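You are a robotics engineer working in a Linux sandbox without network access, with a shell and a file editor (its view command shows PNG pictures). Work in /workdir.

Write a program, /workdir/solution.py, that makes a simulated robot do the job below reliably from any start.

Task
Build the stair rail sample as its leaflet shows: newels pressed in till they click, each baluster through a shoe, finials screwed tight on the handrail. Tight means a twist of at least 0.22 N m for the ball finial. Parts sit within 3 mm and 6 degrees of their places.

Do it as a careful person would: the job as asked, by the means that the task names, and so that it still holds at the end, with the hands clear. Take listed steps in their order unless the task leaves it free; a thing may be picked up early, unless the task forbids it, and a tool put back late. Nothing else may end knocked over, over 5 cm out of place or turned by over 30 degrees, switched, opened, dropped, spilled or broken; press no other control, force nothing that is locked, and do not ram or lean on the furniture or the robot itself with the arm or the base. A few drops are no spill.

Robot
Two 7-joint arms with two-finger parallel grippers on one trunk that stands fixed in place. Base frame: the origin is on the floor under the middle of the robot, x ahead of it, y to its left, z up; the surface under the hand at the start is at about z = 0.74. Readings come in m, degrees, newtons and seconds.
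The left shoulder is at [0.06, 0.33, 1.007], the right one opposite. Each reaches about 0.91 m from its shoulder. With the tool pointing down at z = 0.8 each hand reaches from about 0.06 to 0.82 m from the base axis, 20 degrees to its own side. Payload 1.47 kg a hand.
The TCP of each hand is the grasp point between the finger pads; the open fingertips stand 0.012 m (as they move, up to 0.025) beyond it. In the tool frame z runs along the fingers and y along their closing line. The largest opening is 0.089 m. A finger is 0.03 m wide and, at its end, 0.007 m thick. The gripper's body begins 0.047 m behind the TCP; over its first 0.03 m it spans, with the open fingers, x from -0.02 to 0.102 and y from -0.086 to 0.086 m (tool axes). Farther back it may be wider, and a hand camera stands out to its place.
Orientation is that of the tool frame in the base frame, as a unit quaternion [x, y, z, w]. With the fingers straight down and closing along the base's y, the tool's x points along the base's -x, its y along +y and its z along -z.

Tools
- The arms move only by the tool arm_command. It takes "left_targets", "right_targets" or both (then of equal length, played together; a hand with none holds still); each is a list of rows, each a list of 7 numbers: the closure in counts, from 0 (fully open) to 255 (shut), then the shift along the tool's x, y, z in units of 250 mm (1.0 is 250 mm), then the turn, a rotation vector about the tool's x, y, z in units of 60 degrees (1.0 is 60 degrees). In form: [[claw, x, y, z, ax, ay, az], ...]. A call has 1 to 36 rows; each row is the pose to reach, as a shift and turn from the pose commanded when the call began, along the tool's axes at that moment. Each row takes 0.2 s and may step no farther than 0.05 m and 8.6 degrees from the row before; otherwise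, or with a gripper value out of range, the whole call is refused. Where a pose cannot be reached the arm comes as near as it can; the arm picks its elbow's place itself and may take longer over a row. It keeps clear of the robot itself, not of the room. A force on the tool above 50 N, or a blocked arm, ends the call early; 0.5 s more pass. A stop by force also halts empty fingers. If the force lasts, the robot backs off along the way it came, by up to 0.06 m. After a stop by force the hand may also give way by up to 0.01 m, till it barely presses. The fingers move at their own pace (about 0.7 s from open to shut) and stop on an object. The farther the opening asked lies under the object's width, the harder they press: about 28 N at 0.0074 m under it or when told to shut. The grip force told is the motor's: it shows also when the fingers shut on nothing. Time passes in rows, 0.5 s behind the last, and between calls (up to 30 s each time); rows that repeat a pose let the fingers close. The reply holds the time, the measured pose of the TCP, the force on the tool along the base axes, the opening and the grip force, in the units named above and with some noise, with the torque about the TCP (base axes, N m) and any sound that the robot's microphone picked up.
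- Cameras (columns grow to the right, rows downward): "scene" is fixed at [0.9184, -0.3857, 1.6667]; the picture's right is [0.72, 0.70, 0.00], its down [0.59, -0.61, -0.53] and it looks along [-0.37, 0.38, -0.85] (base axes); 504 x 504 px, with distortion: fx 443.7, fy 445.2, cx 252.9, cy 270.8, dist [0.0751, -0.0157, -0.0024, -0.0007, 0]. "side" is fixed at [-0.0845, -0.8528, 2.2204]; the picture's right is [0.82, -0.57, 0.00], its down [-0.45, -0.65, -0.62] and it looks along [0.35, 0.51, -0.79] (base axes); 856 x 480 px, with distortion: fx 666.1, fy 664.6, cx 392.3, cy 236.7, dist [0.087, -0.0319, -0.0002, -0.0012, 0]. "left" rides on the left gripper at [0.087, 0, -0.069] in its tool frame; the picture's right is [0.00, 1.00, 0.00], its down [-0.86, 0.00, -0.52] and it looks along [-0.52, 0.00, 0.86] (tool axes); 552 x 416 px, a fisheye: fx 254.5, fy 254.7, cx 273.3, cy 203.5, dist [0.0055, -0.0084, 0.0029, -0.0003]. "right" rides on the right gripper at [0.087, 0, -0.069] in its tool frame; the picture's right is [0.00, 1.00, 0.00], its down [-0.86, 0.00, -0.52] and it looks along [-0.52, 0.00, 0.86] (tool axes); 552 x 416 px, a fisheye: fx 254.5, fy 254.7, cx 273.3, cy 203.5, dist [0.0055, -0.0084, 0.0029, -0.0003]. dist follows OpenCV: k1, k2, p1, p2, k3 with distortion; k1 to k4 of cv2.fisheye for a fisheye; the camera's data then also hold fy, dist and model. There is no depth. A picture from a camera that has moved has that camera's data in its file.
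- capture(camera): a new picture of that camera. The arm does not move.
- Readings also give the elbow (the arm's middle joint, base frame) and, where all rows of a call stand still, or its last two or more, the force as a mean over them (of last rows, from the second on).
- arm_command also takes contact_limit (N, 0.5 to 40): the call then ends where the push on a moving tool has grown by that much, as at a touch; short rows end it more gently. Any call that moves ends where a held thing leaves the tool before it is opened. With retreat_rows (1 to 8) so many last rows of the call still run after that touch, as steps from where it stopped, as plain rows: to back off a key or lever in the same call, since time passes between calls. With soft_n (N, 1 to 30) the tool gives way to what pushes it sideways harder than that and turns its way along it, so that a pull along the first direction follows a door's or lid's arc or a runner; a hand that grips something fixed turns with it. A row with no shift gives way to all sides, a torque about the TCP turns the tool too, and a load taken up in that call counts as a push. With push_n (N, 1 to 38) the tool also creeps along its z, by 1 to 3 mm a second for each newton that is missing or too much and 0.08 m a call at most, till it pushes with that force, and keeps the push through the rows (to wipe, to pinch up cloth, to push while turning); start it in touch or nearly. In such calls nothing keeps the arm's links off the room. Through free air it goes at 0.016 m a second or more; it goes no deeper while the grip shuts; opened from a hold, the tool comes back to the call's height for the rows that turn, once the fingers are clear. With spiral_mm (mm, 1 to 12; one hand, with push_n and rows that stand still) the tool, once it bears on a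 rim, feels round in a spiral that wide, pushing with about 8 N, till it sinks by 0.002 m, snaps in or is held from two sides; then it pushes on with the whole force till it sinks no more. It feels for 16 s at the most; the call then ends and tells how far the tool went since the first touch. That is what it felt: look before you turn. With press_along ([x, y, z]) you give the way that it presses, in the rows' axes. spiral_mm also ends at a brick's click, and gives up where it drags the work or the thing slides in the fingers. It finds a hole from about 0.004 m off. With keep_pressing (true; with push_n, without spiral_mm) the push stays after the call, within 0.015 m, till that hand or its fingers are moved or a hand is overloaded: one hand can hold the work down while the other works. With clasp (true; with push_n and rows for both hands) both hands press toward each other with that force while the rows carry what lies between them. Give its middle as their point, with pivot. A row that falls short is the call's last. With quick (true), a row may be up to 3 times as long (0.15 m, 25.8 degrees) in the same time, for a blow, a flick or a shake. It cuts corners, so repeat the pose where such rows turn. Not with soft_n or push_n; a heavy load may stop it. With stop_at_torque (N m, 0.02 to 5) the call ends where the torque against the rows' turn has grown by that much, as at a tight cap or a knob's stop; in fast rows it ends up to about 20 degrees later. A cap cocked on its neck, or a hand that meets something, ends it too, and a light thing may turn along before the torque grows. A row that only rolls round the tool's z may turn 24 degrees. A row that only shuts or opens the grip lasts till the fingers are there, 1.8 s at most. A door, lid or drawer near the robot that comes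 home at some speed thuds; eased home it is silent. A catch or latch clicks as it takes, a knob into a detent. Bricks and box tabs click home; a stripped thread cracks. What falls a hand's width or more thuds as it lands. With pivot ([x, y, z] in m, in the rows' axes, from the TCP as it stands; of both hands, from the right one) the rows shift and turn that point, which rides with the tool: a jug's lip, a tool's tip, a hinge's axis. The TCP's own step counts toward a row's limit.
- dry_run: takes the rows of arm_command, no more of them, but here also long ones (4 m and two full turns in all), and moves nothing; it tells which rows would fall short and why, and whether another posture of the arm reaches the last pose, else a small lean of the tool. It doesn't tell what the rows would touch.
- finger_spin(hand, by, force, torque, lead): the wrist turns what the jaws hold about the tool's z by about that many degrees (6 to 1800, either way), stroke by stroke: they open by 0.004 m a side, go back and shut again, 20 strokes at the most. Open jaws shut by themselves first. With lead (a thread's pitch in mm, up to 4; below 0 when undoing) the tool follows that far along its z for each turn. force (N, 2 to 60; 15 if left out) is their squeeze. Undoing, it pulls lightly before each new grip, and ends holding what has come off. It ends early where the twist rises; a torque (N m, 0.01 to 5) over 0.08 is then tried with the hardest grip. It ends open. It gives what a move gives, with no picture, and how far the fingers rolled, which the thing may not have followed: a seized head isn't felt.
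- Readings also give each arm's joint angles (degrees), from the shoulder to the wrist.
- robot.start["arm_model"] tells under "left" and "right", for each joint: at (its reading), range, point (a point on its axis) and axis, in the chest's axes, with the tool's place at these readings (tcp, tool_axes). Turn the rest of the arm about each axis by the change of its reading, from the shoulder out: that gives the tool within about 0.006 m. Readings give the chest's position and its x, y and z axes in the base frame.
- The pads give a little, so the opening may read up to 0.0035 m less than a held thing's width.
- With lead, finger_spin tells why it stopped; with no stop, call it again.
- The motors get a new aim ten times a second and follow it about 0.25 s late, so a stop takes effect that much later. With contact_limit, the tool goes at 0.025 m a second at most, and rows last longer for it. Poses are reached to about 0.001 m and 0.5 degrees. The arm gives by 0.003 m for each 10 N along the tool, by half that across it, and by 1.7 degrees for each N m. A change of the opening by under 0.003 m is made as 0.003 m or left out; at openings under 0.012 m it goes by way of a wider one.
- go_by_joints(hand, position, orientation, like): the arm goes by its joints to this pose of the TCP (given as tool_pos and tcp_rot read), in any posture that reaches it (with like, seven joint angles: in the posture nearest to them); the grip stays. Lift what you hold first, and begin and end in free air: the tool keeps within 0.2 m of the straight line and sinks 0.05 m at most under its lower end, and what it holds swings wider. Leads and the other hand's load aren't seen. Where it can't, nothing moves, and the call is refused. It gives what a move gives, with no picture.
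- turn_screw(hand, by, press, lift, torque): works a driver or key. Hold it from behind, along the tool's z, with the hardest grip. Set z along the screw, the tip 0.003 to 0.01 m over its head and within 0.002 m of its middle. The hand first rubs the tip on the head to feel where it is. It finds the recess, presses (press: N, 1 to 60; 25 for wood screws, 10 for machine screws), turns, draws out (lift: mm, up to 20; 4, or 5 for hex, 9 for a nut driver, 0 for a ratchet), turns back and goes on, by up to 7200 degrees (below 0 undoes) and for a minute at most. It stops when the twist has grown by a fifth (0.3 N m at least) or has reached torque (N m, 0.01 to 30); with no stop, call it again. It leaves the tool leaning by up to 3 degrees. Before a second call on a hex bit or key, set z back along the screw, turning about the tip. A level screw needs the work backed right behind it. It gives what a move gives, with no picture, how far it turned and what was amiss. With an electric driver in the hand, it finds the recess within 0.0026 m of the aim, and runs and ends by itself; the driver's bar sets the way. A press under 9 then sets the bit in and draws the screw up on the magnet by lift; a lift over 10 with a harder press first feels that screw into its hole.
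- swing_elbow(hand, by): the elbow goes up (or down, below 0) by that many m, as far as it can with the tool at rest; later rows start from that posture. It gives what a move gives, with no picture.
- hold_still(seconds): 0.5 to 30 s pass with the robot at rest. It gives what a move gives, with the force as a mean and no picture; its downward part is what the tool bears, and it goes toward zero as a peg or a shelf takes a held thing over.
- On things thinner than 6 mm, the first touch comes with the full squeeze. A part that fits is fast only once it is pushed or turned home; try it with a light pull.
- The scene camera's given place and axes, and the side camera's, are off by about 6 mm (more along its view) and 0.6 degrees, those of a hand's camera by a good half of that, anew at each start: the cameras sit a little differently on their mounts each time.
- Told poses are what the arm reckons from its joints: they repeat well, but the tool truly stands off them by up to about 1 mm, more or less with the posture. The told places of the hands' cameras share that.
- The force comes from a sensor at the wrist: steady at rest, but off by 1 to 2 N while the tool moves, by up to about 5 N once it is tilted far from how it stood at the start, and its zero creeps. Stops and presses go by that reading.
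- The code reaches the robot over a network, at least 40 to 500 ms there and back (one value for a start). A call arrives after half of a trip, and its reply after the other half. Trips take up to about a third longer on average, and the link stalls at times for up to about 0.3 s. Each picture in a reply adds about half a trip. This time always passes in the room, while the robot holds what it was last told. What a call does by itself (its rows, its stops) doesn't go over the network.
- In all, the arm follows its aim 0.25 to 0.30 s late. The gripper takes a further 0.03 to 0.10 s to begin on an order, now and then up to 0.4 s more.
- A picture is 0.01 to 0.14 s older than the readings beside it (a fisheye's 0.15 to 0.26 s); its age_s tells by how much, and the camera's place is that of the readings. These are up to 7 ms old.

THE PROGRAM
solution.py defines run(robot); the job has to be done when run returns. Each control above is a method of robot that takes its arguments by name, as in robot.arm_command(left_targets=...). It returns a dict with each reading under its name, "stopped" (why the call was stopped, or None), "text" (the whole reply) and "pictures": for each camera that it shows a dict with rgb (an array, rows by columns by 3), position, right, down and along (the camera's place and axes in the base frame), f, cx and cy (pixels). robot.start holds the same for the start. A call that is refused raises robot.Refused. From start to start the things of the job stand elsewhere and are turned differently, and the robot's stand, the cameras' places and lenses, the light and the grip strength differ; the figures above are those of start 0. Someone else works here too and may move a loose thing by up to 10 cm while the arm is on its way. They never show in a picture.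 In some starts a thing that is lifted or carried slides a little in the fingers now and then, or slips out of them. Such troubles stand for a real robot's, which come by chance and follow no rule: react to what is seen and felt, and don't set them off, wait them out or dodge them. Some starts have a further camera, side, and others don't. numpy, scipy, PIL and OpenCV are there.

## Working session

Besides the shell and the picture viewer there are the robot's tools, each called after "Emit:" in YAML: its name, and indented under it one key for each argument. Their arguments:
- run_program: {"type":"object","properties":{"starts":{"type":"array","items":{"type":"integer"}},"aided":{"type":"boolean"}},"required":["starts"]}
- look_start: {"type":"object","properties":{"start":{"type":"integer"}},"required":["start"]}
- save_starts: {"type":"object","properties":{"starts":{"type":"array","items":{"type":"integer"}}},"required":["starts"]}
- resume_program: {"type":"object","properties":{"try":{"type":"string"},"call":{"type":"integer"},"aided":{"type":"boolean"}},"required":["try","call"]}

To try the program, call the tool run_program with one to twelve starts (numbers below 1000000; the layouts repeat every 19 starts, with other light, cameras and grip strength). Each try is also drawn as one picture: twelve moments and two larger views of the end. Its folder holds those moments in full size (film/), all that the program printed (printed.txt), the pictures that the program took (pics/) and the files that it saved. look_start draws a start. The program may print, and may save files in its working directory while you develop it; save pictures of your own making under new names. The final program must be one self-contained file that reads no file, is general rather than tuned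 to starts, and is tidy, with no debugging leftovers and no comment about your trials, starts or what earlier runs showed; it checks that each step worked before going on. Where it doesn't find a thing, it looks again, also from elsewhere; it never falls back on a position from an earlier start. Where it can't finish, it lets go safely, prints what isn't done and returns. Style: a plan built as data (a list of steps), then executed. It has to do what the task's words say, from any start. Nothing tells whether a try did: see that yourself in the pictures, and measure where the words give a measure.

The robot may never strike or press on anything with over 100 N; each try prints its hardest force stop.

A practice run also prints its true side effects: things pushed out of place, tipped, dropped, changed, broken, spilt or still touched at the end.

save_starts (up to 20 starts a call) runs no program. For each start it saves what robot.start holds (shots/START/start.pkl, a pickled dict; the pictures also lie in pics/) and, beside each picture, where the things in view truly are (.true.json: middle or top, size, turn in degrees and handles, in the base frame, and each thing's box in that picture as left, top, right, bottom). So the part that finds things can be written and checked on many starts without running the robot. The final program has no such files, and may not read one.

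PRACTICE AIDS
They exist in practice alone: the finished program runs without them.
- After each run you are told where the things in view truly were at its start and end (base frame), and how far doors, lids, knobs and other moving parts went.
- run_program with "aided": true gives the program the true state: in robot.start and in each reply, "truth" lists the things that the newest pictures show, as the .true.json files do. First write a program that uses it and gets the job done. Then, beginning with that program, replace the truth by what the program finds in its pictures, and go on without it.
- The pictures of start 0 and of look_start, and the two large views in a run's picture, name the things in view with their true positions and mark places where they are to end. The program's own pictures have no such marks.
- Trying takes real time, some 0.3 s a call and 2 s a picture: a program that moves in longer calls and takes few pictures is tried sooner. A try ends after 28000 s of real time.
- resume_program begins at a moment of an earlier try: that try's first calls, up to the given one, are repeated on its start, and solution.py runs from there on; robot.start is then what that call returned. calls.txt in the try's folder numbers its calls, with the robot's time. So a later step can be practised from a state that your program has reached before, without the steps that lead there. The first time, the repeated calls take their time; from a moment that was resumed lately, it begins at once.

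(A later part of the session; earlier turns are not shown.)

Emit:
run_program:
  starts: [50,51,52,53,54,55,56,57,58,59,60,61]
  aided: true

```text
start 50: the program ran to its end; ended at 1561 s after 689 calls; force stops 0; side effects: none; picture: runs/016_start50/film.png
truly, at the start (base frame, m): oak sample base middle [0.58, 0.142, 0.763], turned -88.0 degrees; oak shoe rail middle [0.696, 0.143, 0.748], turned -90.0 degrees; iron shoe middle [0.488, -0.359, 0.751], turned 174.0 degrees; twisted baluster middle [0.553, -0.174, 0.843], turned -89.0 degrees; iron shoe middle [0.427, -0.166, 0.751], turned -163.0 degrees; knuckle baluster middle [0.493, -0.175, 0.843], turned -89.0 degrees; iron shoe middle [0.688, -0.281, 0.751], turned -147.0 degrees; knuckle baluster middle [0.613, -0.172, 0.843], turned -89.0 degrees; iron shoe middle [0.427, -0.286, 0.751], turned -166.0 degrees; twisted baluster middle [0.673, -0.171, 0.843], turned -89.0 degrees; white newel skirt middle [0.412, 0.381, 0.753], turned -4.0 degrees; oak newel skirt middle [0.564, 0.589, 0.753], turned -122.0 degrees; oak handrail middle [0.461, 0.115, 0.76], turned -90.0 degrees; white newel middle [0.867, 0.363, 0.761], turned 87.0 degrees; oak newel middle [0.811, 0.506, 0.761], turned 151.0 degrees; ball finial middle [0.386, 0.112, 0.757], turned 159.0 degrees
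truly, at the end (base frame, m): oak sample base middle [0.579, 0.142, 0.763], turned -88.0 degrees; oak shoe rail middle [0.588, 0.143, 0.78], turned -88.0 degrees; iron shoe middle [0.589, 0.109, 0.799], turned -178.0 degrees; twisted baluster middle [0.585, 0.245, 0.845], turned 2.0 degrees; iron shoe middle [0.592, 0.04, 0.799], turned -88.0 degrees; knuckle baluster middle [0.587, 0.177, 0.845], turned -88.0 degrees; iron shoe middle [0.587, 0.177, 0.799], turned -88.0 degrees; knuckle baluster middle [0.59, 0.109, 0.845], turned -88.0 degrees; iron shoe middle [0.585, 0.245, 0.799], turned -88.0 degrees; twisted baluster middle [0.592, 0.04, 0.845], turned -88.0 degrees; white newel skirt middle [0.583, 0.312, 0.785], turned 1.0 degrees; oak newel skirt middle [0.594, -0.028, 0.785], turned 92.0 degrees; oak handrail middle [0.589, 0.142, 0.95], turned -88.0 degrees; white newel middle [0.583, 0.312, 0.867], turned 92.0 degrees; oak newel middle [0.594, -0.028, 0.867], turned -178.0 degrees; ball finial middle [0.594, -0.028, 0.996], turned 78.0 degrees
Trouble at build in shoe at -34 mm: the shoe was let fall
Trouble at build in shoe at -34 mm: the shoe is not where it was
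The stair rail sample is built.

start 51: the program ran to its end; ended at 578 s after 283 calls; force stops 0; side effects: none; picture: runs/016_start51/film.png
truly, at the start (base frame, m): oak sample base middle [0.577, 0.083, 0.763], turned -88.0 degrees; oak shoe rail middle [0.718, 0.076, 0.748], turned -75.0 degrees; iron shoe middle [0.738, -0.199, 0.751], turned 39.0 degrees; twisted baluster middle [0.541, -0.205, 0.843], turned -101.0 degrees; iron shoe middle [0.704, -0.314, 0.751], turned -130.0 degrees; knuckle baluster middle [0.482, -0.193, 0.843], turned -101.0 degrees; iron shoe middle [0.577, -0.441, 0.751], turned 70.0 degrees; knuckle baluster middle [0.6, -0.217, 0.843], turned -101.0 degrees; iron shoe middle [0.481, -0.308, 0.751], turned 162.0 degrees; twisted baluster middle [0.659, -0.229, 0.843], turned -101.0 degrees; white newel skirt middle [0.405, 0.322, 0.753], turned 172.0 degrees; oak newel skirt middle [0.659, 0.512, 0.753], turned -144.0 degrees; oak handrail middle [0.452, 0.071, 0.76], turned -91.0 degrees; white newel middle [0.8, 0.383, 0.761], turned -111.0 degrees; oak newel middle [0.456, 0.514, 0.761], turned 118.0 degrees; ball finial middle [0.563, 0.48, 0.757], turned -88.0 degrees
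truly, at the end (base frame, m): oak sample base middle [0.576, 0.083, 0.763], turned -88.0 degrees; oak shoe rail middle [0.585, 0.083, 0.78], turned -88.0 degrees; iron shoe middle [0.587, 0.051, 0.799], turned 92.0 degrees; twisted baluster middle [0.541, -0.205, 0.843], turned -101.0 degrees; iron shoe middle [0.585, 0.118, 0.799], turned -88.0 degrees; knuckle baluster middle [0.482, -0.193, 0.843], turned -101.0 degrees; knuckle baluster middle [0.6, -0.217, 0.843], turned -101.0 degrees; iron shoe middle [0.59, -0.019, 0.799], turned -178.0 degrees; twisted baluster middle [0.659, -0.229, 0.843], turned -101.0 degrees; white newel skirt middle [0.405, 0.322, 0.753], turned 172.0 degrees; oak newel skirt middle [0.659, 0.512, 0.753], turned -144.0 degrees; oak handrail middle [0.452, 0.071, 0.76], turned -91.0 degrees; white newel middle [0.875, 0.393, 0.761], turned 76.0 degrees; oak newel middle [0.456, 0.514, 0.761], turned 118.0 degrees; ball finial middle [0.719, 0.137, 0.766], turned -110.0 degrees; ball finial middle [0.55, -0.378, 0.766], turned -36.0 degrees
Trouble at build in shoe rail at 0 mm: the shoe rail was crowded
Trouble at lay ready white newel at -170 mm: the white newel slipped out of the fingers
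Trouble at lay ready white newel at -170 mm: no clear way for the left hand
Trouble at lay ready white newel at -170 mm: no clear way for the left hand
Trouble at lay ready white newel at -170 mm: no clear way for the left hand
Trouble at lay ready white newel at -170 mm: no clear way for the left hand
Trouble at lay ready white newel at -170 mm: no clear way for the left hand
Trouble in clearing the hands: no clear way for the left hand
Trouble in clearing the hands: no clear way for the left hand
Trouble in clearing the hands: no clear way for the left hand
Not done: lay ready white newel at -170 mm; lay ready oak newel at 170 mm; build in twisted baluster at -102 mm; build in knuckle baluster at -34 mm; build in knuckle baluster at 34 mm; build in twisted baluster at 102 mm; build in white newel at -170 mm; press white newel at -170 mm; build in oak newel at 170 mm; press oak newel at 170 mm; build in white skirt at -170 mm; build in oak skirt at 170 mm; build in handrail at 0 mm; build in finial at -170 mm; build in finial at 170 mm

start 52: the program ran to its end; ended at 1302 s after 822 calls; force stops 0; side effects: sr skirt0 on the floor; picture: runs/016_start52/film.png
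truly, at the start (base frame, m): oak sample base middle [0.471, -0.027, 0.763], turned 88.0 degrees; oak shoe rail middle [0.596, -0.033, 0.748], turned 89.0 degrees; iron shoe middle [0.768, -0.429, 0.751], turned 27.0 degrees; twisted baluster middle [0.454, -0.348, 0.843], turned -76.0 degrees; iron shoe middle [0.302, -0.369, 0.751], turned 16.0 degrees; knuckle baluster middle [0.396, -0.362, 0.843], turned -76.0 degrees; iron shoe middle [0.69, -0.327, 0.751], turned -172.0 degrees; knuckle baluster middle [0.512, -0.334, 0.843], turned -76.0 degrees; iron shoe middle [0.573, -0.512, 0.751], turned -6.0 degrees; twisted baluster middle [0.571, -0.32, 0.843], turned -76.0 degrees; white newel skirt middle [0.292, 0.343, 0.753], turned -98.0 degrees; oak newel skirt middle [0.572, 0.401, 0.753], turned -72.0 degrees; oak handrail middle [0.307, 0.035, 0.76], turned -93.0 degrees; white newel middle [0.678, 0.338, 0.761], turned 78.0 degrees; oak newel middle [0.375, 0.28, 0.761], turned 93.0 degrees; ball finial middle [0.47, 0.409, 0.757], turned -24.0 degrees
truly, at the end (base frame, m): oak sample base middle [0.471, -0.027, 0.763], turned 88.0 degrees; oak shoe rail middle [0.463, -0.026, 0.78], turned 88.0 degrees; iron shoe middle [0.464, 0.008, 0.799], turned 88.0 degrees; twisted baluster middle [0.466, 0.075, 0.845], turned -2.0 degrees; iron shoe middle [0.466, 0.076, 0.799], turned -2.0 degrees; knuckle baluster middle [0.464, 0.008, 0.845], turned -92.0 degrees; iron shoe middle [0.459, -0.129, 0.799], turned 178.0 degrees; knuckle baluster middle [0.461, -0.06, 0.845], turned -2.0 degrees; iron shoe middle [0.462, -0.06, 0.799], turned -2.0 degrees; twisted baluster middle [0.459, -0.129, 0.845], turned -92.0 degrees; white newel skirt middle [0.045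, 0.979, 0.013], turned 87.0 degrees; oak newel skirt middle [0.572, 0.401, 0.753], turned -72.0 degrees; oak handrail middle [0.307, 0.035, 0.76], turned -93.0 degrees; white newel middle [0.457, -0.197, 0.867], turned 178.0 degrees; oak newel middle [0.468, 0.143, 0.867], turned 178.0 degrees; ball finial middle [0.621, 0.044, 0.766], turned 122.0 degrees
Trouble at build in shoe rail at 0 mm: the shoe rail was let fall
Trouble at press white newel at -170 mm: the left hand did not get through: None
Trouble at press white newel at -170 mm: the left hand did not get through: None
Trouble at build in white skirt at -170 mm: the white skirt was let fall
Trouble at build in white skirt at -170 mm: no white skirt is to be seen
Trouble at build in white skirt at -170 mm: no white skirt is to be seen
Trouble at build in white skirt at -170 mm: no white skirt is to be seen
Trouble at build in white skirt at -170 mm: no white skirt is to be seen
Trouble at build in white skirt at -170 mm: no white skirt is to be seen
Not done: build in white skirt at -170 mm; build in oak skirt at 170 mm; build in handrail at 0 mm; build in finial at -170 mm; build in finial at 170 mm

start 53: the program ran to its end; ended at 1818 s after 754 calls; force stops 0; side effects: none; picture: runs/016_start53/film.png
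truly, at the start (base frame, m): oak sample base middle [0.465, -0.003, 0.763], turned -93.0 degrees; oak shoe rail middle [0.605, -0.052, 0.748], turned -89.0 degrees; iron shoe middle [0.295, -0.396, 0.751], turned -7.0 degrees; twisted baluster middle [0.425, -0.294, 0.843], turned -94.0 degrees; iron shoe middle [0.397, -0.406, 0.751], turned -74.0 degrees; knuckle baluster middle [0.365, -0.29, 0.843], turned -94.0 degrees; iron shoe middle [0.52, -0.387, 0.751], turned -171.0 degrees; knuckle baluster middle [0.485, -0.298, 0.843], turned -94.0 degrees; iron shoe middle [0.731, -0.349, 0.751], turned 86.0 degrees; twisted baluster middle [0.545, -0.302, 0.843], turned -94.0 degrees; white newel skirt middle [0.736, 0.296, 0.753], turned -126.0 degrees; oak newel skirt middle [0.727, 0.412, 0.753], turned 145.0 degrees; oak handrail middle [0.321, -0.023, 0.76], turned -93.0 degrees; white newel middle [0.343, 0.45, 0.761], turned -174.0 degrees; oak newel middle [0.527, 0.339, 0.856], turned -110.0 degrees; ball finial middle [0.369, 0.34, 0.757], turned 87.0 degrees
truly, at the end (base frame, m): oak sample base middle [0.464, -0.003, 0.763], turned -93.0 degrees; oak shoe rail middle [0.473, -0.004, 0.78], turned -93.0 degrees; iron shoe middle [0.471, -0.037, 0.799], turned -3.0 degrees; twisted baluster middle [0.468, -0.105, 0.845], turned -93.0 degrees; iron shoe middle [0.468, -0.105, 0.799], turned -3.0 degrees; knuckle baluster middle [0.472, -0.037, 0.845], turned -93.0 degrees; iron shoe middle [0.475, 0.031, 0.799], turned -93.0 degrees; knuckle baluster middle [0.475, 0.031, 0.845], turned -93.0 degrees; iron shoe middle [0.478, 0.098, 0.799], turned 177.0 degrees; twisted baluster middle [0.479, 0.098, 0.845], turned -93.0 degrees; white newel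 skirt middle [0.483, 0.166, 0.785], turned 88.0 degrees; oak newel skirt middle [0.464, -0.174, 0.785], turned 87.0 degrees; oak handrail middle [0.474, -0.003, 0.95], turned -93.0 degrees; white newel middle [0.483, 0.166, 0.867], turned 87.0 degrees; oak newel middle [0.464, -0.173, 0.867], turned 87.0 degrees; ball finial middle [0.464, -0.173, 0.996], turned 73.0 degrees
Trouble at build in shoe at 34 mm: the shoe was let fall
Trouble at build in shoe at 102 mm: the shoe is not where it was
Trouble at build in handrail at 0 mm: the handrail was crowded
The stair rail sample is built.

start 54: the program ran to its end; ended at 2404 s after 1385 calls; force stops 0; side effects: none; picture: runs/016_start54/film.png
truly, at the start (base frame, m): oak sample base middle [0.528, -0.033, 0.763], turned -88.0 degrees; oak shoe rail middle [0.662, -0.029, 0.748], turned -86.0 degrees; iron shoe middle [0.772, -0.427, 0.751], turned 162.0 degrees; twisted baluster middle [0.542, -0.323, 0.843], turned -96.0 degrees; iron shoe middle [0.696, -0.478, 0.751], turned -96.0 degrees; knuckle baluster middle [0.482, -0.317, 0.843], turned -96.0 degrees; iron shoe middle [0.389, -0.281, 0.751], turned 12.0 degrees; knuckle baluster middle [0.601, -0.329, 0.843], turned -96.0 degrees; iron shoe middle [0.623, -0.412, 0.751], turned -29.0 degrees; twisted baluster middle [0.661, -0.335, 0.843], turned -96.0 degrees; white newel skirt middle [0.794, 0.233, 0.753], turned -70.0 degrees; oak newel skirt middle [0.435, 0.406, 0.753], turned 164.0 degrees; oak handrail middle [0.399, -0.036, 0.76], turned 91.0 degrees; white newel middle [0.449, 0.321, 0.761], turned -125.0 degrees; oak newel middle [0.643, 0.486, 0.761], turned 154.0 degrees; ball finial middle [0.325, 0.095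, 0.757], turned -15.0 degrees
truly, at the end (base frame, m): oak sample base middle [0.53, -0.059, 0.763], turned -88.0 degrees; oak shoe rail middle [0.538, -0.059, 0.78], turned -88.0 degrees; iron shoe middle [0.539, -0.093, 0.799], turned -178.0 degrees; twisted baluster middle [0.542, -0.161, 0.845], turned -88.0 degrees; iron shoe middle [0.534, 0.042, 0.799], turned -88.0 degrees; knuckle baluster middle [0.54, -0.093, 0.845], turned -178.0 degrees; iron shoe middle [0.537, -0.025, 0.799], turned 2.0 degrees; knuckle baluster middle [0.538, -0.025, 0.845], turned -88.0 degrees; iron shoe middle [0.541, -0.161, 0.799], turned 92.0 degrees; twisted baluster middle [0.535, 0.043, 0.845], turned -88.0 degrees; white newel skirt middle [0.532, 0.111, 0.785], turned -87.0 degrees; oak newel skirt middle [0.544, -0.23, 0.785], turned 2.0 degrees; oak handrail middle [0.389, -0.051, 0.76], turned 93.0 degrees; white newel middle [0.532, 0.111, 0.867], turned 92.0 degrees; oak newel middle [0.545, -0.229, 0.867], turned -178.0 degrees; ball finial middle [0.654, 0.022, 0.766], turned -65.0 degrees
Trouble at build in knuckle baluster at 34 mm: the knuckle baluster was let fall
Trouble at build in oak newel at 170 mm: the oak newel was let fall
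Trouble at build in handrail at 0 mm: the handrail slipped out of the fingers
Trouble at build in handrail at 0 mm: the handrail does not go in
Trouble at build in handrail at 0 mm: the handrail does not go in
Trouble at build in handrail at 0 mm: the handrail is not where it was
Trouble at build in handrail at 0 mm: the handrail does not go in
Trouble at build in handrail at 0 mm: the handrail does not go in
Not done: build in handrail at 0 mm; build in finial at -170 mm; build in finial at 170 mm

start 55: the program ran to its end; ended at 2306 s after 900 calls; force stops 0; side effects: none; picture: runs/016_start55/film.png
truly, at the start (base frame, m): oak sample base middle [0.476, 0.039, 0.763], turned -93.0 degrees; oak shoe rail middle [0.608, 0.045, 0.748], turned -93.0 degrees; iron shoe middle [0.577, -0.407, 0.751], turned -51.0 degrees; twisted baluster middle [0.549, -0.291, 0.843], turned -87.0 degrees; iron shoe middle [0.429, -0.457, 0.751], turned 43.0 degrees; knuckle baluster middle [0.489, -0.295, 0.843], turned -87.0 degrees; iron shoe middle [0.298, -0.303, 0.751], turned 138.0 degrees; knuckle baluster middle [0.609, -0.288, 0.843], turned -87.0 degrees; iron shoe middle [0.633, -0.172, 0.751], turned -135.0 degrees; twisted baluster middle [0.669, -0.284, 0.843], turned -87.0 degrees; white newel skirt middle [0.426, 0.473, 0.753], turned 12.0 degrees; oak newel skirt middle [0.527, 0.512, 0.753], turned -18.0 degrees; oak handrail middle [0.348, -0.05, 0.76], turned 90.0 degrees; white newel middle [0.631, 0.504, 0.761], turned -92.0 degrees; oak newel middle [0.718, 0.401, 0.761], turned 82.0 degrees; ball finial middle [0.351, 0.267, 0.757], turned 9.0 degrees
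truly, at the end (base frame, m): oak sample base middle [0.475, 0.039, 0.763], turned -93.0 degrees; oak shoe rail middle [0.484, 0.039, 0.78], turned -93.0 degrees; iron shoe middle [0.479, -0.064, 0.799], turned 177.0 degrees; twisted baluster middle [0.479, -0.063, 0.845], turned -93.0 degrees; iron shoe middle [0.482, 0.005, 0.799], turned 87.0 degrees; knuckle baluster middle [0.483, 0.005, 0.845], turned -93.0 degrees; iron shoe middle [0.488, 0.14, 0.799], turned 177.0 degrees; knuckle baluster middle [0.485, 0.072, 0.845], turned -93.0 degrees; iron shoe middle [0.486, 0.072, 0.799], turned -93.0 degrees; twisted baluster middle [0.488, 0.14, 0.845], turned -3.0 degrees; white newel skirt middle [0.492, 0.208, 0.785], turned -93.0 degrees; oak newel skirt middle [0.476, -0.131, 0.785], turned 177.0 degrees; oak handrail middle [0.485, 0.039, 0.95], turned 87.0 degrees; white newel middle [0.492, 0.208, 0.867], turned 87.0 degrees; oak newel middle [0.476, -0.131, 0.867], turned 177.0 degrees; ball finial middle [0.476, -0.131, 0.996], turned 85.0 degrees
Trouble at build in shoe at -102 mm: the shoe was let fall
Trouble at build in shoe at 102 mm: the shoe is not where it was
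Trouble at lay ready finial at 170 mm: the finial is not where it was
Trouble at lay ready finial at 170 mm: the finial is not where it was
Trouble at build in finial at 170 mm: the finial was let fall
The stair rail sample is built.

start 56: the program ran to its end; ended at 1749 s after 762 calls; force stops 0; side effects: none; picture: runs/016_start56/film.png
truly, at the start (base frame, m): oak sample base middle [0.473, 0.07, 0.763], turned -90.0 degrees; oak shoe rail middle [0.613, 0.039, 0.748], turned -101.0 degrees; iron shoe middle [0.631, -0.375, 0.751], turned 178.0 degrees; twisted baluster middle [0.478, -0.219, 0.843], turned -102.0 degrees; iron shoe middle [0.42, -0.367, 0.751], turned 57.0 degrees; knuckle baluster middle [0.419, -0.207, 0.843], turned -102.0 degrees; iron shoe middle [0.33, -0.282, 0.751], turned -150.0 degrees; knuckle baluster middle [0.536, -0.232, 0.843], turned -102.0 degrees; iron shoe middle [0.51, -0.356, 0.751], turned -19.0 degrees; twisted baluster middle [0.595, -0.244, 0.843], turned -102.0 degrees; white newel skirt middle [0.671, 0.39, 0.753], turned 75.0 degrees; oak newel skirt middle [0.527, 0.54, 0.753], turned 178.0 degrees; oak handrail middle [0.324, 0.056, 0.76], turned 96.0 degrees; white newel middle [0.424, 0.447, 0.856], turned 65.0 degrees; oak newel middle [0.322, 0.447, 0.761], turned -73.0 degrees; ball finial middle [0.507, 0.449, 0.757], turned -125.0 degrees
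truly, at the end (base frame, m): oak sample base middle [0.472, 0.07, 0.763], turned -90.0 degrees; oak shoe rail middle [0.481, 0.07, 0.78], turned -90.0 degrees; iron shoe middle [0.48, 0.172, 0.799], turned -90.0 degrees; twisted baluster middle [0.481, -0.032, 0.845], turned -90.0 degrees; iron shoe middle [0.48, -0.032, 0.799], turned 0.0 degrees; knuckle baluster middle [0.481, 0.036, 0.845], turned -90.0 degrees; iron shoe middle [0.481, 0.105, 0.799], turned -90.0 degrees; knuckle baluster middle [0.481, 0.104, 0.845], turned -90.0 degrees; iron shoe middle [0.481, 0.036, 0.799], turned 0.0 degrees; twisted baluster middle [0.481, 0.172, 0.845], turned -90.0 degrees; white newel skirt middle [0.48, 0.24, 0.785], turned 0.0 degrees; oak newel skirt middle [0.481, -0.101, 0.785], turned 1.0 degrees; oak handrail middle [0.481, 0.07, 0.95], turned 90.0 degrees; white newel middle [0.481, 0.24, 0.867], turned 90.0 degrees; oak newel middle [0.481, -0.1, 0.867], turned 180.0 degrees; ball finial middle [0.481, 0.24, 0.996], turned 77.0 degrees
Trouble at build in shoe at 102 mm: the shoe was let fall
Trouble at build in shoe at 102 mm: the shoe is not where it was
Trouble at build in handrail at 0 mm: the handrail was let fall
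The stair rail sample is built.

start 57: the program ran to its end; ended at 1563 s after 696 calls; force stops 0; side effects: sr newel0 on the floor; picture: runs/016_start57/film.png
truly, at the start (base frame, m): oak sample base middle [0.557, 0.087, 0.763], turned -88.0 degrees; oak shoe rail middle [0.709, 0.122, 0.748], turned 73.0 degrees; iron shoe middle [0.711, -0.08, 0.751], turned 158.0 degrees; twisted baluster middle [0.546, -0.231, 0.843], turned -97.0 degrees; iron shoe middle [0.584, -0.334, 0.751], turned -137.0 degrees; knuckle baluster middle [0.486, -0.224, 0.843], turned -97.0 degrees; iron shoe middle [0.826, -0.145, 0.751], turned -75.0 degrees; knuckle baluster middle [0.605, -0.239, 0.843], turned -97.0 degrees; iron shoe middle [0.398, -0.288, 0.751], turned -18.0 degrees; twisted baluster middle [0.665, -0.246, 0.843], turned -97.0 degrees; white newel skirt middle [0.439, 0.546, 0.753], turned 99.0 degrees; oak newel skirt middle [0.689, 0.452, 0.753], turned 173.0 degrees; oak handrail middle [0.448, 0.053, 0.76], turned -90.0 degrees; white newel middle [0.392, 0.376, 0.761], turned -85.0 degrees; oak newel middle [0.68, 0.578, 0.761], turned -35.0 degrees; ball finial middle [0.574, 0.568, 0.757], turned -167.0 degrees
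truly, at the end (base frame, m): oak sample base middle [0.557, 0.088, 0.763], turned -88.0 degrees; oak shoe rail middle [0.566, 0.088, 0.78], turned 92.0 degrees; iron shoe middle [0.564, 0.123, 0.799], turned -178.0 degrees; twisted baluster middle [0.57, -0.014, 0.845], turned 92.0 degrees; iron shoe middle [0.568, 0.055, 0.799], turned -88.0 degrees; knuckle baluster middle [0.567, 0.054, 0.845], turned -88.0 degrees; iron shoe middle [0.57, -0.014, 0.799], turned -88.0 degrees; knuckle baluster middle [0.564, 0.122, 0.845], turned -88.0 degrees; iron shoe middle [0.562, 0.19, 0.799], turned 92.0 degrees; twisted baluster middle [0.562, 0.19, 0.845], turned -88.0 degrees; white newel skirt middle [0.439, 0.546, 0.753], turned 99.0 degrees; oak newel skirt middle [0.632, 0.469, 0.753], turned -169.0 degrees; oak handrail middle [0.448, 0.053, 0.76], turned -90.0 degrees; white newel middle [-0.308, 0.262, 0.021], turned 138.0 degrees; oak newel middle [0.68, 0.578, 0.761], turned -35.0 degrees; ball finial middle [0.544, 0.494, 0.766], turned 79.0 degrees
Trouble at build in shoe at 102 mm: the shoe is not where it was
Trouble at build in twisted baluster at 102 mm: the twisted baluster was let fall
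Trouble at build in white newel at -170 mm: the white newel was let fall
Trouble at build in white newel at -170 mm: no white newel is to be seen
Trouble at build in white newel at -170 mm: no white newel is to be seen
Trouble at build in white newel at -170 mm: no white newel is to be seen
Trouble at build in white newel at -170 mm: no white newel is to be seen
Trouble at build in white newel at -170 mm: no white newel is to be seen
Not done: build in white newel at -170 mm; press white newel at -170 mm; build in oak newel at 170 mm; press oak newel at 170 mm; build in white skirt at -170 mm; build in oak skirt at 170 mm; build in handrail at 0 mm; build in finial at -170 mm; build in finial at 170 mm

start 58: the program ran to its end; ended at 1934 s after 853 calls; force stops 0; side effects: none; picture: runs/016_start58/film.png
truly, at the start (base frame, m): oak sample base middle [0.551, 0.058, 0.763], turned -91.0 degrees; oak shoe rail middle [0.676, 0.086, 0.748], turned -93.0 degrees; iron shoe middle [0.579, -0.354, 0.751], turned 69.0 degrees; twisted baluster middle [0.559, -0.246, 0.843], turned -98.0 degrees; iron shoe middle [0.758, -0.123, 0.751], turned 114.0 degrees; knuckle baluster middle [0.5, -0.238, 0.843], turned -98.0 degrees; iron shoe middle [0.407, -0.26, 0.751], turned -151.0 degrees; knuckle baluster middle [0.619, -0.254, 0.843], turned -98.0 degrees; iron shoe middle [0.764, -0.354, 0.751], turned 42.0 degrees; twisted baluster middle [0.678, -0.263, 0.843], turned -98.0 degrees; white newel skirt middle [0.594, 0.587, 0.753], turned -115.0 degrees; oak newel skirt middle [0.738, 0.505, 0.753], turned -15.0 degrees; oak handrail middle [0.445, 0.08, 0.76], turned -90.0 degrees; white newel middle [0.386, 0.328, 0.761], turned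 83.0 degrees; oak newel middle [0.669, 0.27, 0.856], turned 134.0 degrees; ball finial middle [0.619, 0.464, 0.757], turned -61.0 degrees
truly, at the end (base frame, m): oak sample base middle [0.551, 0.058, 0.763], turned -91.0 degrees; oak shoe rail middle [0.559, 0.058, 0.78], turned -91.0 degrees; iron shoe middle [0.557, -0.044, 0.799], turned -1.0 degrees; twisted baluster middle [0.558, -0.044, 0.845], turned -91.0 degrees; iron shoe middle [0.559, 0.025, 0.799], turned 89.0 degrees; knuckle baluster middle [0.559, 0.024, 0.845], turned -91.0 degrees; iron shoe middle [0.561, 0.16, 0.799], turned -91.0 degrees; knuckle baluster middle [0.56, 0.092, 0.845], turned -91.0 degrees; iron shoe middle [0.56, 0.093, 0.799], turned 89.0 degrees; twisted baluster middle [0.561, 0.16, 0.845], turned -91.0 degrees; white newel skirt middle [0.563, 0.228, 0.785], turned 178.0 degrees; oak newel skirt middle [0.556, -0.112, 0.785], turned 89.0 degrees; oak handrail middle [0.56, 0.058, 0.95], turned -91.0 degrees; white newel middle [0.563, 0.228, 0.867], turned 179.0 degrees; oak newel middle [0.556, -0.112, 0.867], turned 179.0 degrees; ball finial middle [0.556, -0.112, 0.996], turned 74.0 degrees
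Trouble at build in shoe at -34 mm: the shoe was let fall
Trouble at build in shoe at -34 mm: the shoe slipped out of the fingers
Trouble at build in shoe at 102 mm: the shoe cannot be brought to its place as it lay
Trouble at build in shoe at 102 mm: the shoe is not where it was
Trouble at build in oak skirt at 170 mm: the oak skirt was crowded
The stair rail sample is built.

start 59: the program ran to its end; ended at 2613 s after 1029 calls; force stops 0; side effects: none; picture: runs/016_start59/film.png
truly, at the start (base frame, m): oak sample base middle [0.564, -0.032, 0.763], turned -87.0 degrees; oak shoe rail middle [0.704, -0.126, 0.748], turned 94.0 degrees; iron shoe middle [0.57, -0.488, 0.751], turned 150.0 degrees; twisted baluster middle [0.501, -0.349, 0.843], turned -73.0 degrees; iron shoe middle [0.683, -0.484, 0.751], turned 176.0 degrees; knuckle baluster middle [0.444, -0.367, 0.843], turned -73.0 degrees; iron shoe middle [0.868, -0.358, 0.751], turned -161.0 degrees; knuckle baluster middle [0.559, -0.332, 0.843], turned -73.0 degrees; iron shoe middle [0.475, -0.458, 0.751], turned -141.0 degrees; twisted baluster middle [0.616, -0.315, 0.843], turned -73.0 degrees; white newel skirt middle [0.788, 0.393, 0.753], turned -44.0 degrees; oak newel skirt middle [0.631, 0.457, 0.753], turned -161.0 degrees; oak handrail middle [0.442, -0.014, 0.76], turned -88.0 degrees; white newel middle [0.709, 0.164, 0.856], turned -93.0 degrees; oak newel middle [0.607, 0.34, 0.856], turned -111.0 degrees; ball finial middle [0.44, 0.298, 0.757], turned 26.0 degrees
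truly, at the end (base frame, m): oak sample base middle [0.563, -0.033, 0.763], turned -87.0 degrees; oak shoe rail middle [0.571, -0.032, 0.78], turned 93.0 degrees; iron shoe middle [0.57, 0.003, 0.799], turned -177.0 degrees; twisted baluster middle [0.576, -0.135, 0.845], turned -88.0 degrees; iron shoe middle [0.566, 0.07, 0.799], turned -177.0 degrees; knuckle baluster middle [0.573, -0.066, 0.845], turned -87.0 degrees; iron shoe middle [0.576, -0.134, 0.799], turned -88.0 degrees; knuckle baluster middle [0.57, 0.002, 0.845], turned -87.0 degrees; iron shoe middle [0.573, -0.065, 0.799], turned -87.0 degrees; twisted baluster middle [0.567, 0.069, 0.845], turned -87.0 degrees; white newel skirt middle [0.563, 0.137, 0.785], turned -87.0 degrees; oak newel skirt middle [0.579, -0.202, 0.785], turned -177.0 degrees; oak handrail middle [0.571, -0.033, 0.95], turned -87.0 degrees; white newel middle [0.564, 0.138, 0.867], turned -88.0 degrees; oak newel middle [0.58, -0.202, 0.867], turned -177.0 degrees; ball finial middle [0.564, 0.138, 0.996], turned 171.0 degrees
Trouble at lay ready finial at -170 mm: the finial was let fall
Trouble at build in knuckle baluster at -34 mm: the knuckle baluster was let fall
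Trouble at build in finial at 170 mm: the finial cannot be brought to its place as it lay
The stair rail sample is built.

start 60: the program ran to its end; ended at 1883 s after 729 calls; force stops 0; side effects: none; picture: runs/016_start60/film.png
truly, at the start (base frame, m): oak sample base middle [0.503, 0.081, 0.763], turned -91.0 degrees; oak shoe rail middle [0.625, 0.079, 0.748], turned -91.0 degrees; iron shoe middle [0.649, -0.107, 0.751], turned -137.0 degrees; twisted baluster middle [0.502, -0.209, 0.843], turned -87.0 degrees; iron shoe middle [0.806, -0.262, 0.751], turned 2.0 degrees; knuckle baluster middle [0.442, -0.212, 0.843], turned -87.0 degrees; iron shoe middle [0.475, -0.305, 0.751], turned -123.0 degrees; knuckle baluster middle [0.562, -0.206, 0.843], turned -87.0 degrees; iron shoe middle [0.716, -0.266, 0.751], turned -25.0 degrees; twisted baluster middle [0.621, -0.203, 0.843], turned -87.0 degrees; white newel skirt middle [0.5, 0.49, 0.753], turned -61.0 degrees; oak newel skirt middle [0.704, 0.544, 0.753], turned 46.0 degrees; oak handrail middle [0.392, 0.07, 0.76], turned -92.0 degrees; white newel middle [0.419, 0.345, 0.856], turned -119.0 degrees; oak newel middle [0.706, 0.352, 0.761], turned 57.0 degrees; ball finial middle [0.411, 0.453, 0.757], turned 63.0 degrees
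truly, at the end (base frame, m): oak sample base middle [0.502, 0.082, 0.763], turned -91.0 degrees; oak shoe rail middle [0.511, 0.081, 0.78], turned -91.0 degrees; iron shoe middle [0.511, 0.116, 0.799], turned -91.0 degrees; twisted baluster middle [0.51, -0.02, 0.845], turned -91.0 degrees; iron shoe middle [0.51, -0.02, 0.799], turned -1.0 degrees; knuckle baluster middle [0.511, 0.048, 0.845], turned -91.0 degrees; iron shoe middle [0.511, 0.047, 0.799], turned -91.0 degrees; knuckle baluster middle [0.512, 0.115, 0.845], turned -91.0 degrees; iron shoe middle [0.512, 0.183, 0.799], turned -1.0 degrees; twisted baluster middle [0.512, 0.183, 0.845], turned -91.0 degrees; white newel skirt middle [0.513, 0.251, 0.785], turned -91.0 degrees; oak newel skirt middle [0.509, -0.088, 0.785], turned -1.0 degrees; oak handrail middle [0.511, 0.081, 0.95], turned -91.0 degrees; white newel middle [0.513, 0.251, 0.867], turned -91.0 degrees; oak newel middle [0.509, -0.089, 0.867], turned 179.0 degrees; ball finial middle [0.509, -0.089, 0.996], turned -171.0 degrees
Trouble at build in shoe at -102 mm: the shoe was crowded
Trouble at build in shoe at -102 mm: the shoe is not where it was
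Trouble at build in oak skirt at 170 mm: the oak skirt was let fall
The stair rail sample is built.

start 61: the program ran to its end; ended at 1468 s after 665 calls; force stops 0; side effects: none; picture: runs/016_start61/film.png
truly, at the start (base frame, m): oak sample base middle [0.518, -0.021, 0.763], turned -91.0 degrees; oak shoe rail middle [0.66, 0.0, 0.748], turned -100.0 degrees; iron shoe middle [0.681, -0.179, 0.751], turned -23.0 degrees; twisted baluster middle [0.521, -0.31, 0.843], turned -95.0 degrees; iron shoe middle [0.377, -0.26, 0.751], turned -39.0 degrees; knuckle baluster middle [0.461, -0.305, 0.843], turned -95.0 degrees; iron shoe middle [0.458, -0.397, 0.751], turned 159.0 degrees; knuckle baluster middle [0.581, -0.315, 0.843], turned -95.0 degrees; iron shoe middle [0.736, -0.319, 0.751], turned -98.0 degrees; twisted baluster middle [0.641, -0.319, 0.843], turned -95.0 degrees; white newel skirt middle [0.388, 0.268, 0.753], turned 56.0 degrees; oak newel skirt middle [0.477, 0.438, 0.753], turned 100.0 degrees; oak handrail middle [0.405, -0.021, 0.76], turned -88.0 degrees; white newel middle [0.563, 0.372, 0.856], turned 174.0 degrees; oak newel middle [0.705, 0.291, 0.761], turned -97.0 degrees; ball finial middle [0.64, 0.349, 0.757], turned -147.0 degrees
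truly, at the end (base frame, m): oak sample base middle [0.518, -0.021, 0.763], turned -91.0 degrees; oak shoe rail middle [0.527, -0.021, 0.78], turned -91.0 degrees; iron shoe middle [0.53, 0.081, 0.799], turned -1.0 degrees; twisted baluster middle [0.525, -0.123, 0.845], turned -91.0 degrees; iron shoe middle [0.526, -0.055, 0.799], turned -1.0 degrees; knuckle baluster middle [0.526, -0.055, 0.845], turned -91.0 degrees; iron shoe middle [0.525, -0.124, 0.799], turned 179.0 degrees; knuckle baluster middle [0.528, 0.013, 0.845], turned -91.0 degrees; iron shoe middle [0.528, 0.013, 0.799], turned -91.0 degrees; twisted baluster middle [0.53, 0.081, 0.845], turned -91.0 degrees; white newel skirt middle [0.531, 0.149, 0.785], turned -2.0 degrees; oak newel skirt middle [0.523, -0.191, 0.785], turned -91.0 degrees; oak handrail middle [0.528, -0.021, 0.95], turned -91.0 degrees; white newel middle [0.531, 0.149, 0.867], turned 179.0 degrees; oak newel middle [0.523, -0.191, 0.867], turned 179.0 degrees; ball finial middle [0.531, 0.149, 0.996], turned -151.0 degrees
Trouble at build in shoe rail at 0 mm: the shoe rail was let fall
Trouble at build in finial at -170 mm: the finial was let fall
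The stair rail sample is built.
```

```bash
cd /workdir; cat src/00_head.py src/45_arm.py src/60_hand.py
```

```text
"""Builds the stair rail sample with two arms and the cameras on their hands.

The hands survey the table, calibrate their cameras on it and fit edge models to the parts. The plan
is a list of steps; each step looks again, moves one part along a checked path and verifies the result.
Lengths are in metres (part drawings in millimetres), angles in degrees, poses are 4 x 4 matrices.
"""
import itertools
from collections import Counter, defaultdict, namedtuple

import cv2
import numpy as np
from scipy.optimize import least_squares
from scipy.sparse.csgraph import dijkstra
from scipy.spatial.transform import Rotation

MM = 0.001
TABLE = 0.74
HANDS = ("left", "right")


# ---------------------------------------------------------------- geometry

def unit(v):
    v = np.asarray(v, float)
    return v / (np.linalg.norm(v, axis=-1, keepdims=True) + 1e-12)


def frame(axes=np.eye(3), origin=(0, 0, 0)):
    pose = np.eye(4)
    pose[:3, :3], pose[:3, 3] = axes, origin
    return pose


def shift(x=0.0, y=0.0, z=0.0):
    return frame(origin=(x, y, z))


def turn(axis, degrees):
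    return frame(Rotation.from_euler(axis, degrees, degrees=True).as_matrix())


def inverse(pose):
    return frame(pose[:3, :3].T, -pose[:3, :3].T @ pose[:3, 3])


def carry(pose, points):
    return np.asarray(points) @ pose[:3, :3].T + pose[:3, 3]


def squared(axes):
    """The rotation matrix nearest to a rounded one."""
    u, _, vt = np.linalg.svd(np.asarray(axes, float))
    return u @ vt


def nudged(pose, twist, pivot):
    """The pose after a shift twist[:3] and a turn twist[3:] (radians) about the pivot."""
    axes = Rotation.from_rotvec(twist[3:]).as_matrix()
    return frame(axes, pivot + twist[:3] - axes @ pivot) @ pose


def angle_between(a, b):
    """Degrees of turn from one pose to another."""
    cosine = (np.sum(a[:3, :3] * b[:3, :3]) - 1) / 2
    return float(np.degrees(np.arccos(np.clip(cosine, -1, 1))))


def distance(a, b):
    return float(np.linalg.norm(a[:3, 3] - b[:3, 3]))


def yaw_of(tool):
    """The turn of a tool's closing line about the vertical, as tool_pose takes it."""
    return float(np.degrees(np.arctan2(-tool[0, 1], tool[1, 1])))


def tool_pose(position, yaw, tilt=0.0):
    """A tool that points down, turned by yaw and leaning by tilt (above 0: camera on top)."""
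    return shift(*position) @ turn("z", yaw) @ turn("y", 180 + tilt)


def box_table(rows):
    """Boxes given in millimetres as (x0, x1, y0, y1, z0, z1), as (poses, half sizes)."""
    spans = np.array(rows, float).reshape(-1, 3, 2) * MM
    return np.array([shift(*middle) for middle in spans.mean(2)]), np.abs(np.diff(spans)[..., 0]) / 2


def placed(pose, boxes):
    return pose @ boxes[0], boxes[1]


def joined(tables):
    return tuple(np.concatenate(column) for column in zip(*tables))


def within(points, room):
    """The points in the frame of each box of the room, as (axis, point, box)."""
    axes = room[0][:, :3, :3].transpose(2, 1, 0)
    return points @ axes - np.sum(axes * room[0][:, :3, 3].T, 1, keepdims=True)


def point_gaps(points, room):
    """The distance from each point to each box of the room."""
    return np.sqrt(np.sum(np.maximum(np.abs(within(points, room)) - room[1].T[:, None], 0) ** 2, 0))


def gaps(poses, halves, room, far=0.04):
    """For boxes poses[..., k] with half sizes halves[k]: the gap to the nearest box of the room, at most far."""
    shape, (room_poses, room_halves) = poses.shape[:-2], room
    halves = np.broadcast_to(halves, shape + (3,)).reshape(-1, 3)
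    poses = poses.reshape(-1, 4, 4)
    result = np.full(len(poses), far)
    apart = within(poses[:, :3, 3], room)
    outside = np.sum(np.maximum(np.abs(apart) - room_halves.T[:, None], 0) ** 2, 0)
    mine, theirs = np.nonzero(outside < (np.linalg.norm(halves, axis=1)[:, None] + far) ** 2)
    t, a, b = apart[:, mine, theirs].T, room_halves[theirs], halves[mine]
    axes = room_poses[theirs, :3, :3].transpose(0, 2, 1) @ poses[mine, :3, :3]
    size = np.abs(axes)
    gap = np.maximum((np.abs(t) - a - np.einsum("nij,nj->ni", size, b)).max(1),
                     (np.abs(np.einsum("ni,nij->nj", t, axes)) - b - np.einsum("ni,nij->nj", a, size)).max(1))
    i, j = [1, 2, 0], [2, 0, 1]
    across = np.abs(t[:, j, None] * axes[:, i] - t[:, i, None] * axes[:, j]) - a[:, i, None] * size[:, j] \
        - a[:, j, None] * size[:, i] - b[:, None, i] * size[:, :, j] - b[:, None, j] * size[:, :, i]
    length = np.sqrt(np.maximum(1 - axes ** 2, 1e-9))
    np.minimum.at(result, mine, np.maximum(gap, np.where(length > 0.05, across / length, -1).max((1, 2))))
    return result.reshape(shape)


class Arm:
    """What the planner knows of an arm: its chain, its posture and the other arm."""

    def __init__(self, name, start):
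        self.name, self.rng = name, np.random.default_rng(0)
        self.chain = Chain(start["arm_model"][name], np.array(start["chest position"]))
        self.joints, self.opening = np.radians(start[name + "_joint angles"]), start[name + "_grip_width"]

    def boxes(self):
        tool = self.chain.forward(self.joints)[0][0]
        cubes = np.array([shift(*point) for point in self.chain.spine(self.joints)[0, ::3]])
        return joined([(cubes, np.full((len(cubes), 3), 0.07)), placed(tool, box_table(gripper_rows(0.089)))])

    def link_gaps(self, joints, room):
        """The gap between the room and the forearm and wrist in each posture."""
        points = self.chain.spine(joints)[:, 12:]
        return point_gaps(points.reshape(-1, 3), room).reshape(len(points), -1).min(1) - Chain.GIRTH

    def clearance(self, joints, opening, room, load=None):
        """The least gap between the room and the arm, its hand and its load (boxes in the tool frame)."""
        poses, halves = joined([box_table(gripper_rows(opening)), *([load] if load else [])])
        tools = self.chain.forward(joints)[0]
        return min(gaps(tools[:, None] @ poses, halves, room).min(), self.link_gaps(joints, room).min())

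    def sweep(self, joints, poses, opening, room):
        """The postures along a short way close to things, or None if it is not clear."""
        fingers, body = hand_gaps(np.array(poses), opening, room)
        if fingers.min() < 0.001 or body.min() < 0.0035:
            return None
        path = self.chain.follow(joints, poses)
        return path if path is not None and self.link_gaps(np.r_[path, [joints]], room).min() > 0.008 else None

    def between(self, first, last, step=0.012):
        """Postures on the straight way in joint space, so close that no point of the hand steps further."""
        count = int(np.abs(last - first) @ [0.7, 0.7, 0.4, 0.6, 0.3, 0.35, 0.2] / step / 1.5) + 2
        return np.linspace(first, last, count)

    def route(self, start, goal, opening, room, load=None, margin=0.02):
        """Postures that lead from start to goal clear of the room, as corners of a path, or None."""
        ends = np.array([start, goal])
        tools = self.chain.forward(ends)[0]
        stops, seeds = [], []
        for k, rise in itertools.product((0, 1), (0.04, 0.09, 0.16, 0.24, 0.32)):
            inward = unit((self.chain.shoulder - tools[k, :3, 3]) * [1, 1, 0])
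            stops += [shift(*inward * pull + [0, 0, rise]) @ tools[k] for pull in (0, 0.04 + rise / 2)]
            seeds += [ends[k]] * 2
        for share in self.rng.random(40):
            seeds.append(ends[0] + share * (ends[1] - ends[0]))
            stops.append(shift(*self.rng.normal((-0.05, 0, 0.15), 0.09)) @ self.chain.forward(seeds[-1])[0][0])
        nodes, arrived = self.chain.solve(np.array(stops), seeds, 20, limits=self.chain.limits * 0.96)
        nodes = np.array([*ends, *(node for node in nodes[arrived & (nodes[:, 3] < Chain.EASY[3, 1])]
                                   if self.clearance(node[None], opening, room, load) > margin)])
        places = self.chain.forward(nodes)[0][:, :3, 3]
        lengths = 0.05 + np.linalg.norm(places[:, None] - places, axis=2) \
            + 0.15 * np.linalg.norm(nodes[:, None] - nodes, axis=2)
        tight = [min(margin, self.clearance(end[None], opening, room, load) - 0.001) for end in ends]
        checked = set()
        for _ in range(250):
            total, before = dijkstra(lengths, indices=0, return_predecessors=True)
            if np.isinf(total[1]):
                break
            path = [1]
            while path[0]:
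                path.insert(0, before[path[0]])
            for a, b in zip(path, path[1:]):
                if (a, b) not in checked:
                    if not self._clear(nodes[a], nodes[b], [tight[n] if n < 2 else margin for n in (a, b)],
                                       margin, opening, room, load):
                        lengths[a, b] = lengths[b, a] = np.inf
                        break
                    checked.add((a, b))
            else:
                return nodes[path]
        return None

    def _clear(self, first, last, tight, margin, opening, room, load):
        """Whether a leg keeps the margin; near its ends, what the ends themselves keep is enough."""
        joints = self.between(first, last)
        places = self.chain.forward(joints)[0][:, :3, 3]
        needs = np.min([least + 0.15 * np.linalg.norm(places - end, axis=1)
                        for least, end in zip(tight, places[[0, -1]])] + [np.full(len(places), margin)], 0)
        poses, halves = joined([box_table(gripper_rows(opening)), *([load] if load else [])])
        found = np.c_[gaps(self.chain.forward(joints)[0][:, None] @ poses, halves, room, margin),
                      self.link_gaps(joints, room)]
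        return bool((found.min(1) >= needs - 1e-9).all())


# ---------------------------------------------------------------- moving the hands

class Trouble(Exception):
    """Something did not go as planned; a fresh look and another try may mend it."""
    part, retries = None, 5


class Stuck(Trouble):
    """Trouble that another try would not mend."""
    retries = 0


class Lost(Trouble):
    """A part is not where it was believed to be."""

    def __init__(self, part, how="is not where it was"):
        super().__init__(f"the {part.name} {how}")
        self.part = part


WIDEST = 0.0889
CAMERA = shift(0.08665, 0, -0.0693) @ turn("z", 90) @ turn("x", -31.13)


class Hand(Arm):
    """An arm at work: sends its moves, keeps its readings and takes its pictures.

    tool is the measured pose and aim the commanded one, both as its camera reckons them. way_out lists
    the poses through which the hand can leave a tight place.
    """

    def __init__(self, robot, name):
        super().__init__(name, robot.start)
        self.robot, self.side = robot, 1 if name == "left" else -1
        self.mount, self.colour, self.offset = np.eye(4), None, np.zeros(3)
        self.claw, self.way_out = 0, []
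        self.held, self.grip, self.origin = None, None, None
        self.note(robot.start)

    def note(self, reply, way=None):
        """Takes in a reply; way is the (start, end) of the commanded move, where the aim is known to follow it."""
        def reading(key):
            return reply[f"{self.name}_{key}"]
        self.tool = frame(Rotation.from_quat(reading("tcp_rot")).as_matrix(), reading("tool_pos") + self.offset)
        self.joints, self.opening = np.radians(reading("joint angles")), reading("grip_width")
        self.force, self.torque = np.array(reading("force")), np.array(reading("wrist_torque"))
        self.stopped, self.text = reply.get("stopped"), reply.get("text", "")
        if way is None:
            self.aim = self.tool
        else:
            self.aim = min(line(*way, 0.0002), key=lambda pose: distance(pose, self.tool)) if self.stopped else way[1]
        if self.held:
            part, self.held.pose = self.held, self.tool @ self.grip
            if self.opening < self.origin.width / 2 or "left the tool" in str(self.stopped):
                self.held = None
                raise Lost(part, "slipped out of the fingers")

    def hold(self, part, origin):
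        """Notes that the part is in the fingers, and the visit at which it was taken."""
        self.held, self.grip, self.origin = part, inverse(self.tool) @ part.pose, origin

    def play(self, poses, **options):
        """Runs through the poses, a row each, and tells whether it came to the end."""
        for first in range(0, len(poses), 36):
            some = np.array(poses[first:first + 36])
            steps = inverse(self.aim) @ some
            rows = np.c_[np.full(len(steps), self.claw), steps[:, :3, 3] / 0.25,
                         Rotation.from_matrix(steps[:, :3, :3]).as_rotvec(degrees=True) / 60]
            self.note(self.robot.arm_command(**{self.name + "_targets": rows.tolist()}, **options), (self.aim, some[-1]))
            if self.stopped:
                return False
        return True

    def move(self, pose, step=0.015, **options):
        return self.play(line(self.aim, pose, step), **options)

    def open_to(self, opening):
        claw = int(np.clip(round(255 * (1 - opening / WIDEST)), 0, 255))
        if claw != self.claw:
            self.claw = claw
            self.play([self.aim])

    def wait(self, seconds=0.5):
        self.note(self.robot.hold_still(seconds=seconds), (self.aim, self.aim))

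    def back_out(self):
        while self.way_out:
            self.move(self.way_out.pop(0), 0.01)

    def go(self, tool, joints, halvings=5):
        """One leg in joint space, halved where it bows far out or the robot refuses it; a short one goes in rows."""
        way = np.linspace(self.joints, joints, 11)
        tools = self.chain.forward(way)[0]
        places = tools[:, :3, 3]
        bowed = np.linalg.norm(places - np.linspace(*places[[0, -1]], 11), axis=1).max() > 0.16 \
            or places[:, 2].min() < places[[0, -1], 2].min() - 0.035
        if bowed or not self._go_by_joints(tool, joints):
            if halvings:
                self.go(tools[5], way[5], halvings - 1)
                self.go(tool, joints, halvings - 1)
            else:
                self.move(tool)
        if self.stopped or distance(self.tool, tool) > 0.008:
            self.aim = self.tool
            raise Trouble(f"the {self.name} hand did not get through: {self.stopped}")

    def _go_by_joints(self, tool, joints):
        try:
            reply = self.robot.go_by_joints(
                hand=self.name, position=(tool[:3, 3] - self.offset).tolist(),
                orientation=Rotation.from_matrix(tool[:3, :3]).as_quat().tolist(), like=np.degrees(joints).tolist())
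        except self.robot.Refused:
            return False
        self.note(reply, None if reply["stopped"] else (tool, tool))
        return True

    @property
    def load(self):
        """The boxes of what the hand holds, in its own frame, or None."""
        return self.held and placed(self.grip, self.held.shape.boxes)

    def travel(self, stop, room):
        tries = (self.route(self.joints, stop.joints, self.opening, room, self.load, margin)
                 for margin in (0.02, 0.02, 0.015, 0.01))
        corners = next((corners for corners in tries if corners is not None), None)
        if corners is None:
            raise Trouble(f"no clear way for the {self.name} hand")
        for joints in corners[1:-1]:
            self.go(self.chain.forward(joints)[0][0], joints)
        self.go(*stop)

    def look(self):
        self.wait()
        picture = self.robot.capture(camera=self.name)["pictures"][self.name]
        seen = told_pose(picture) @ inverse(CAMERA)
        change = seen[:3, 3] - self.tool[:3, 3]
        self.offset, self.aim, self.tool = self.offset + change, shift(*change) @ self.aim, seen
        if self.held:
            self.held.pose = self.tool @ self.grip
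        return View(picture, self.tool, self.opening, self.mount, self.colour)
```

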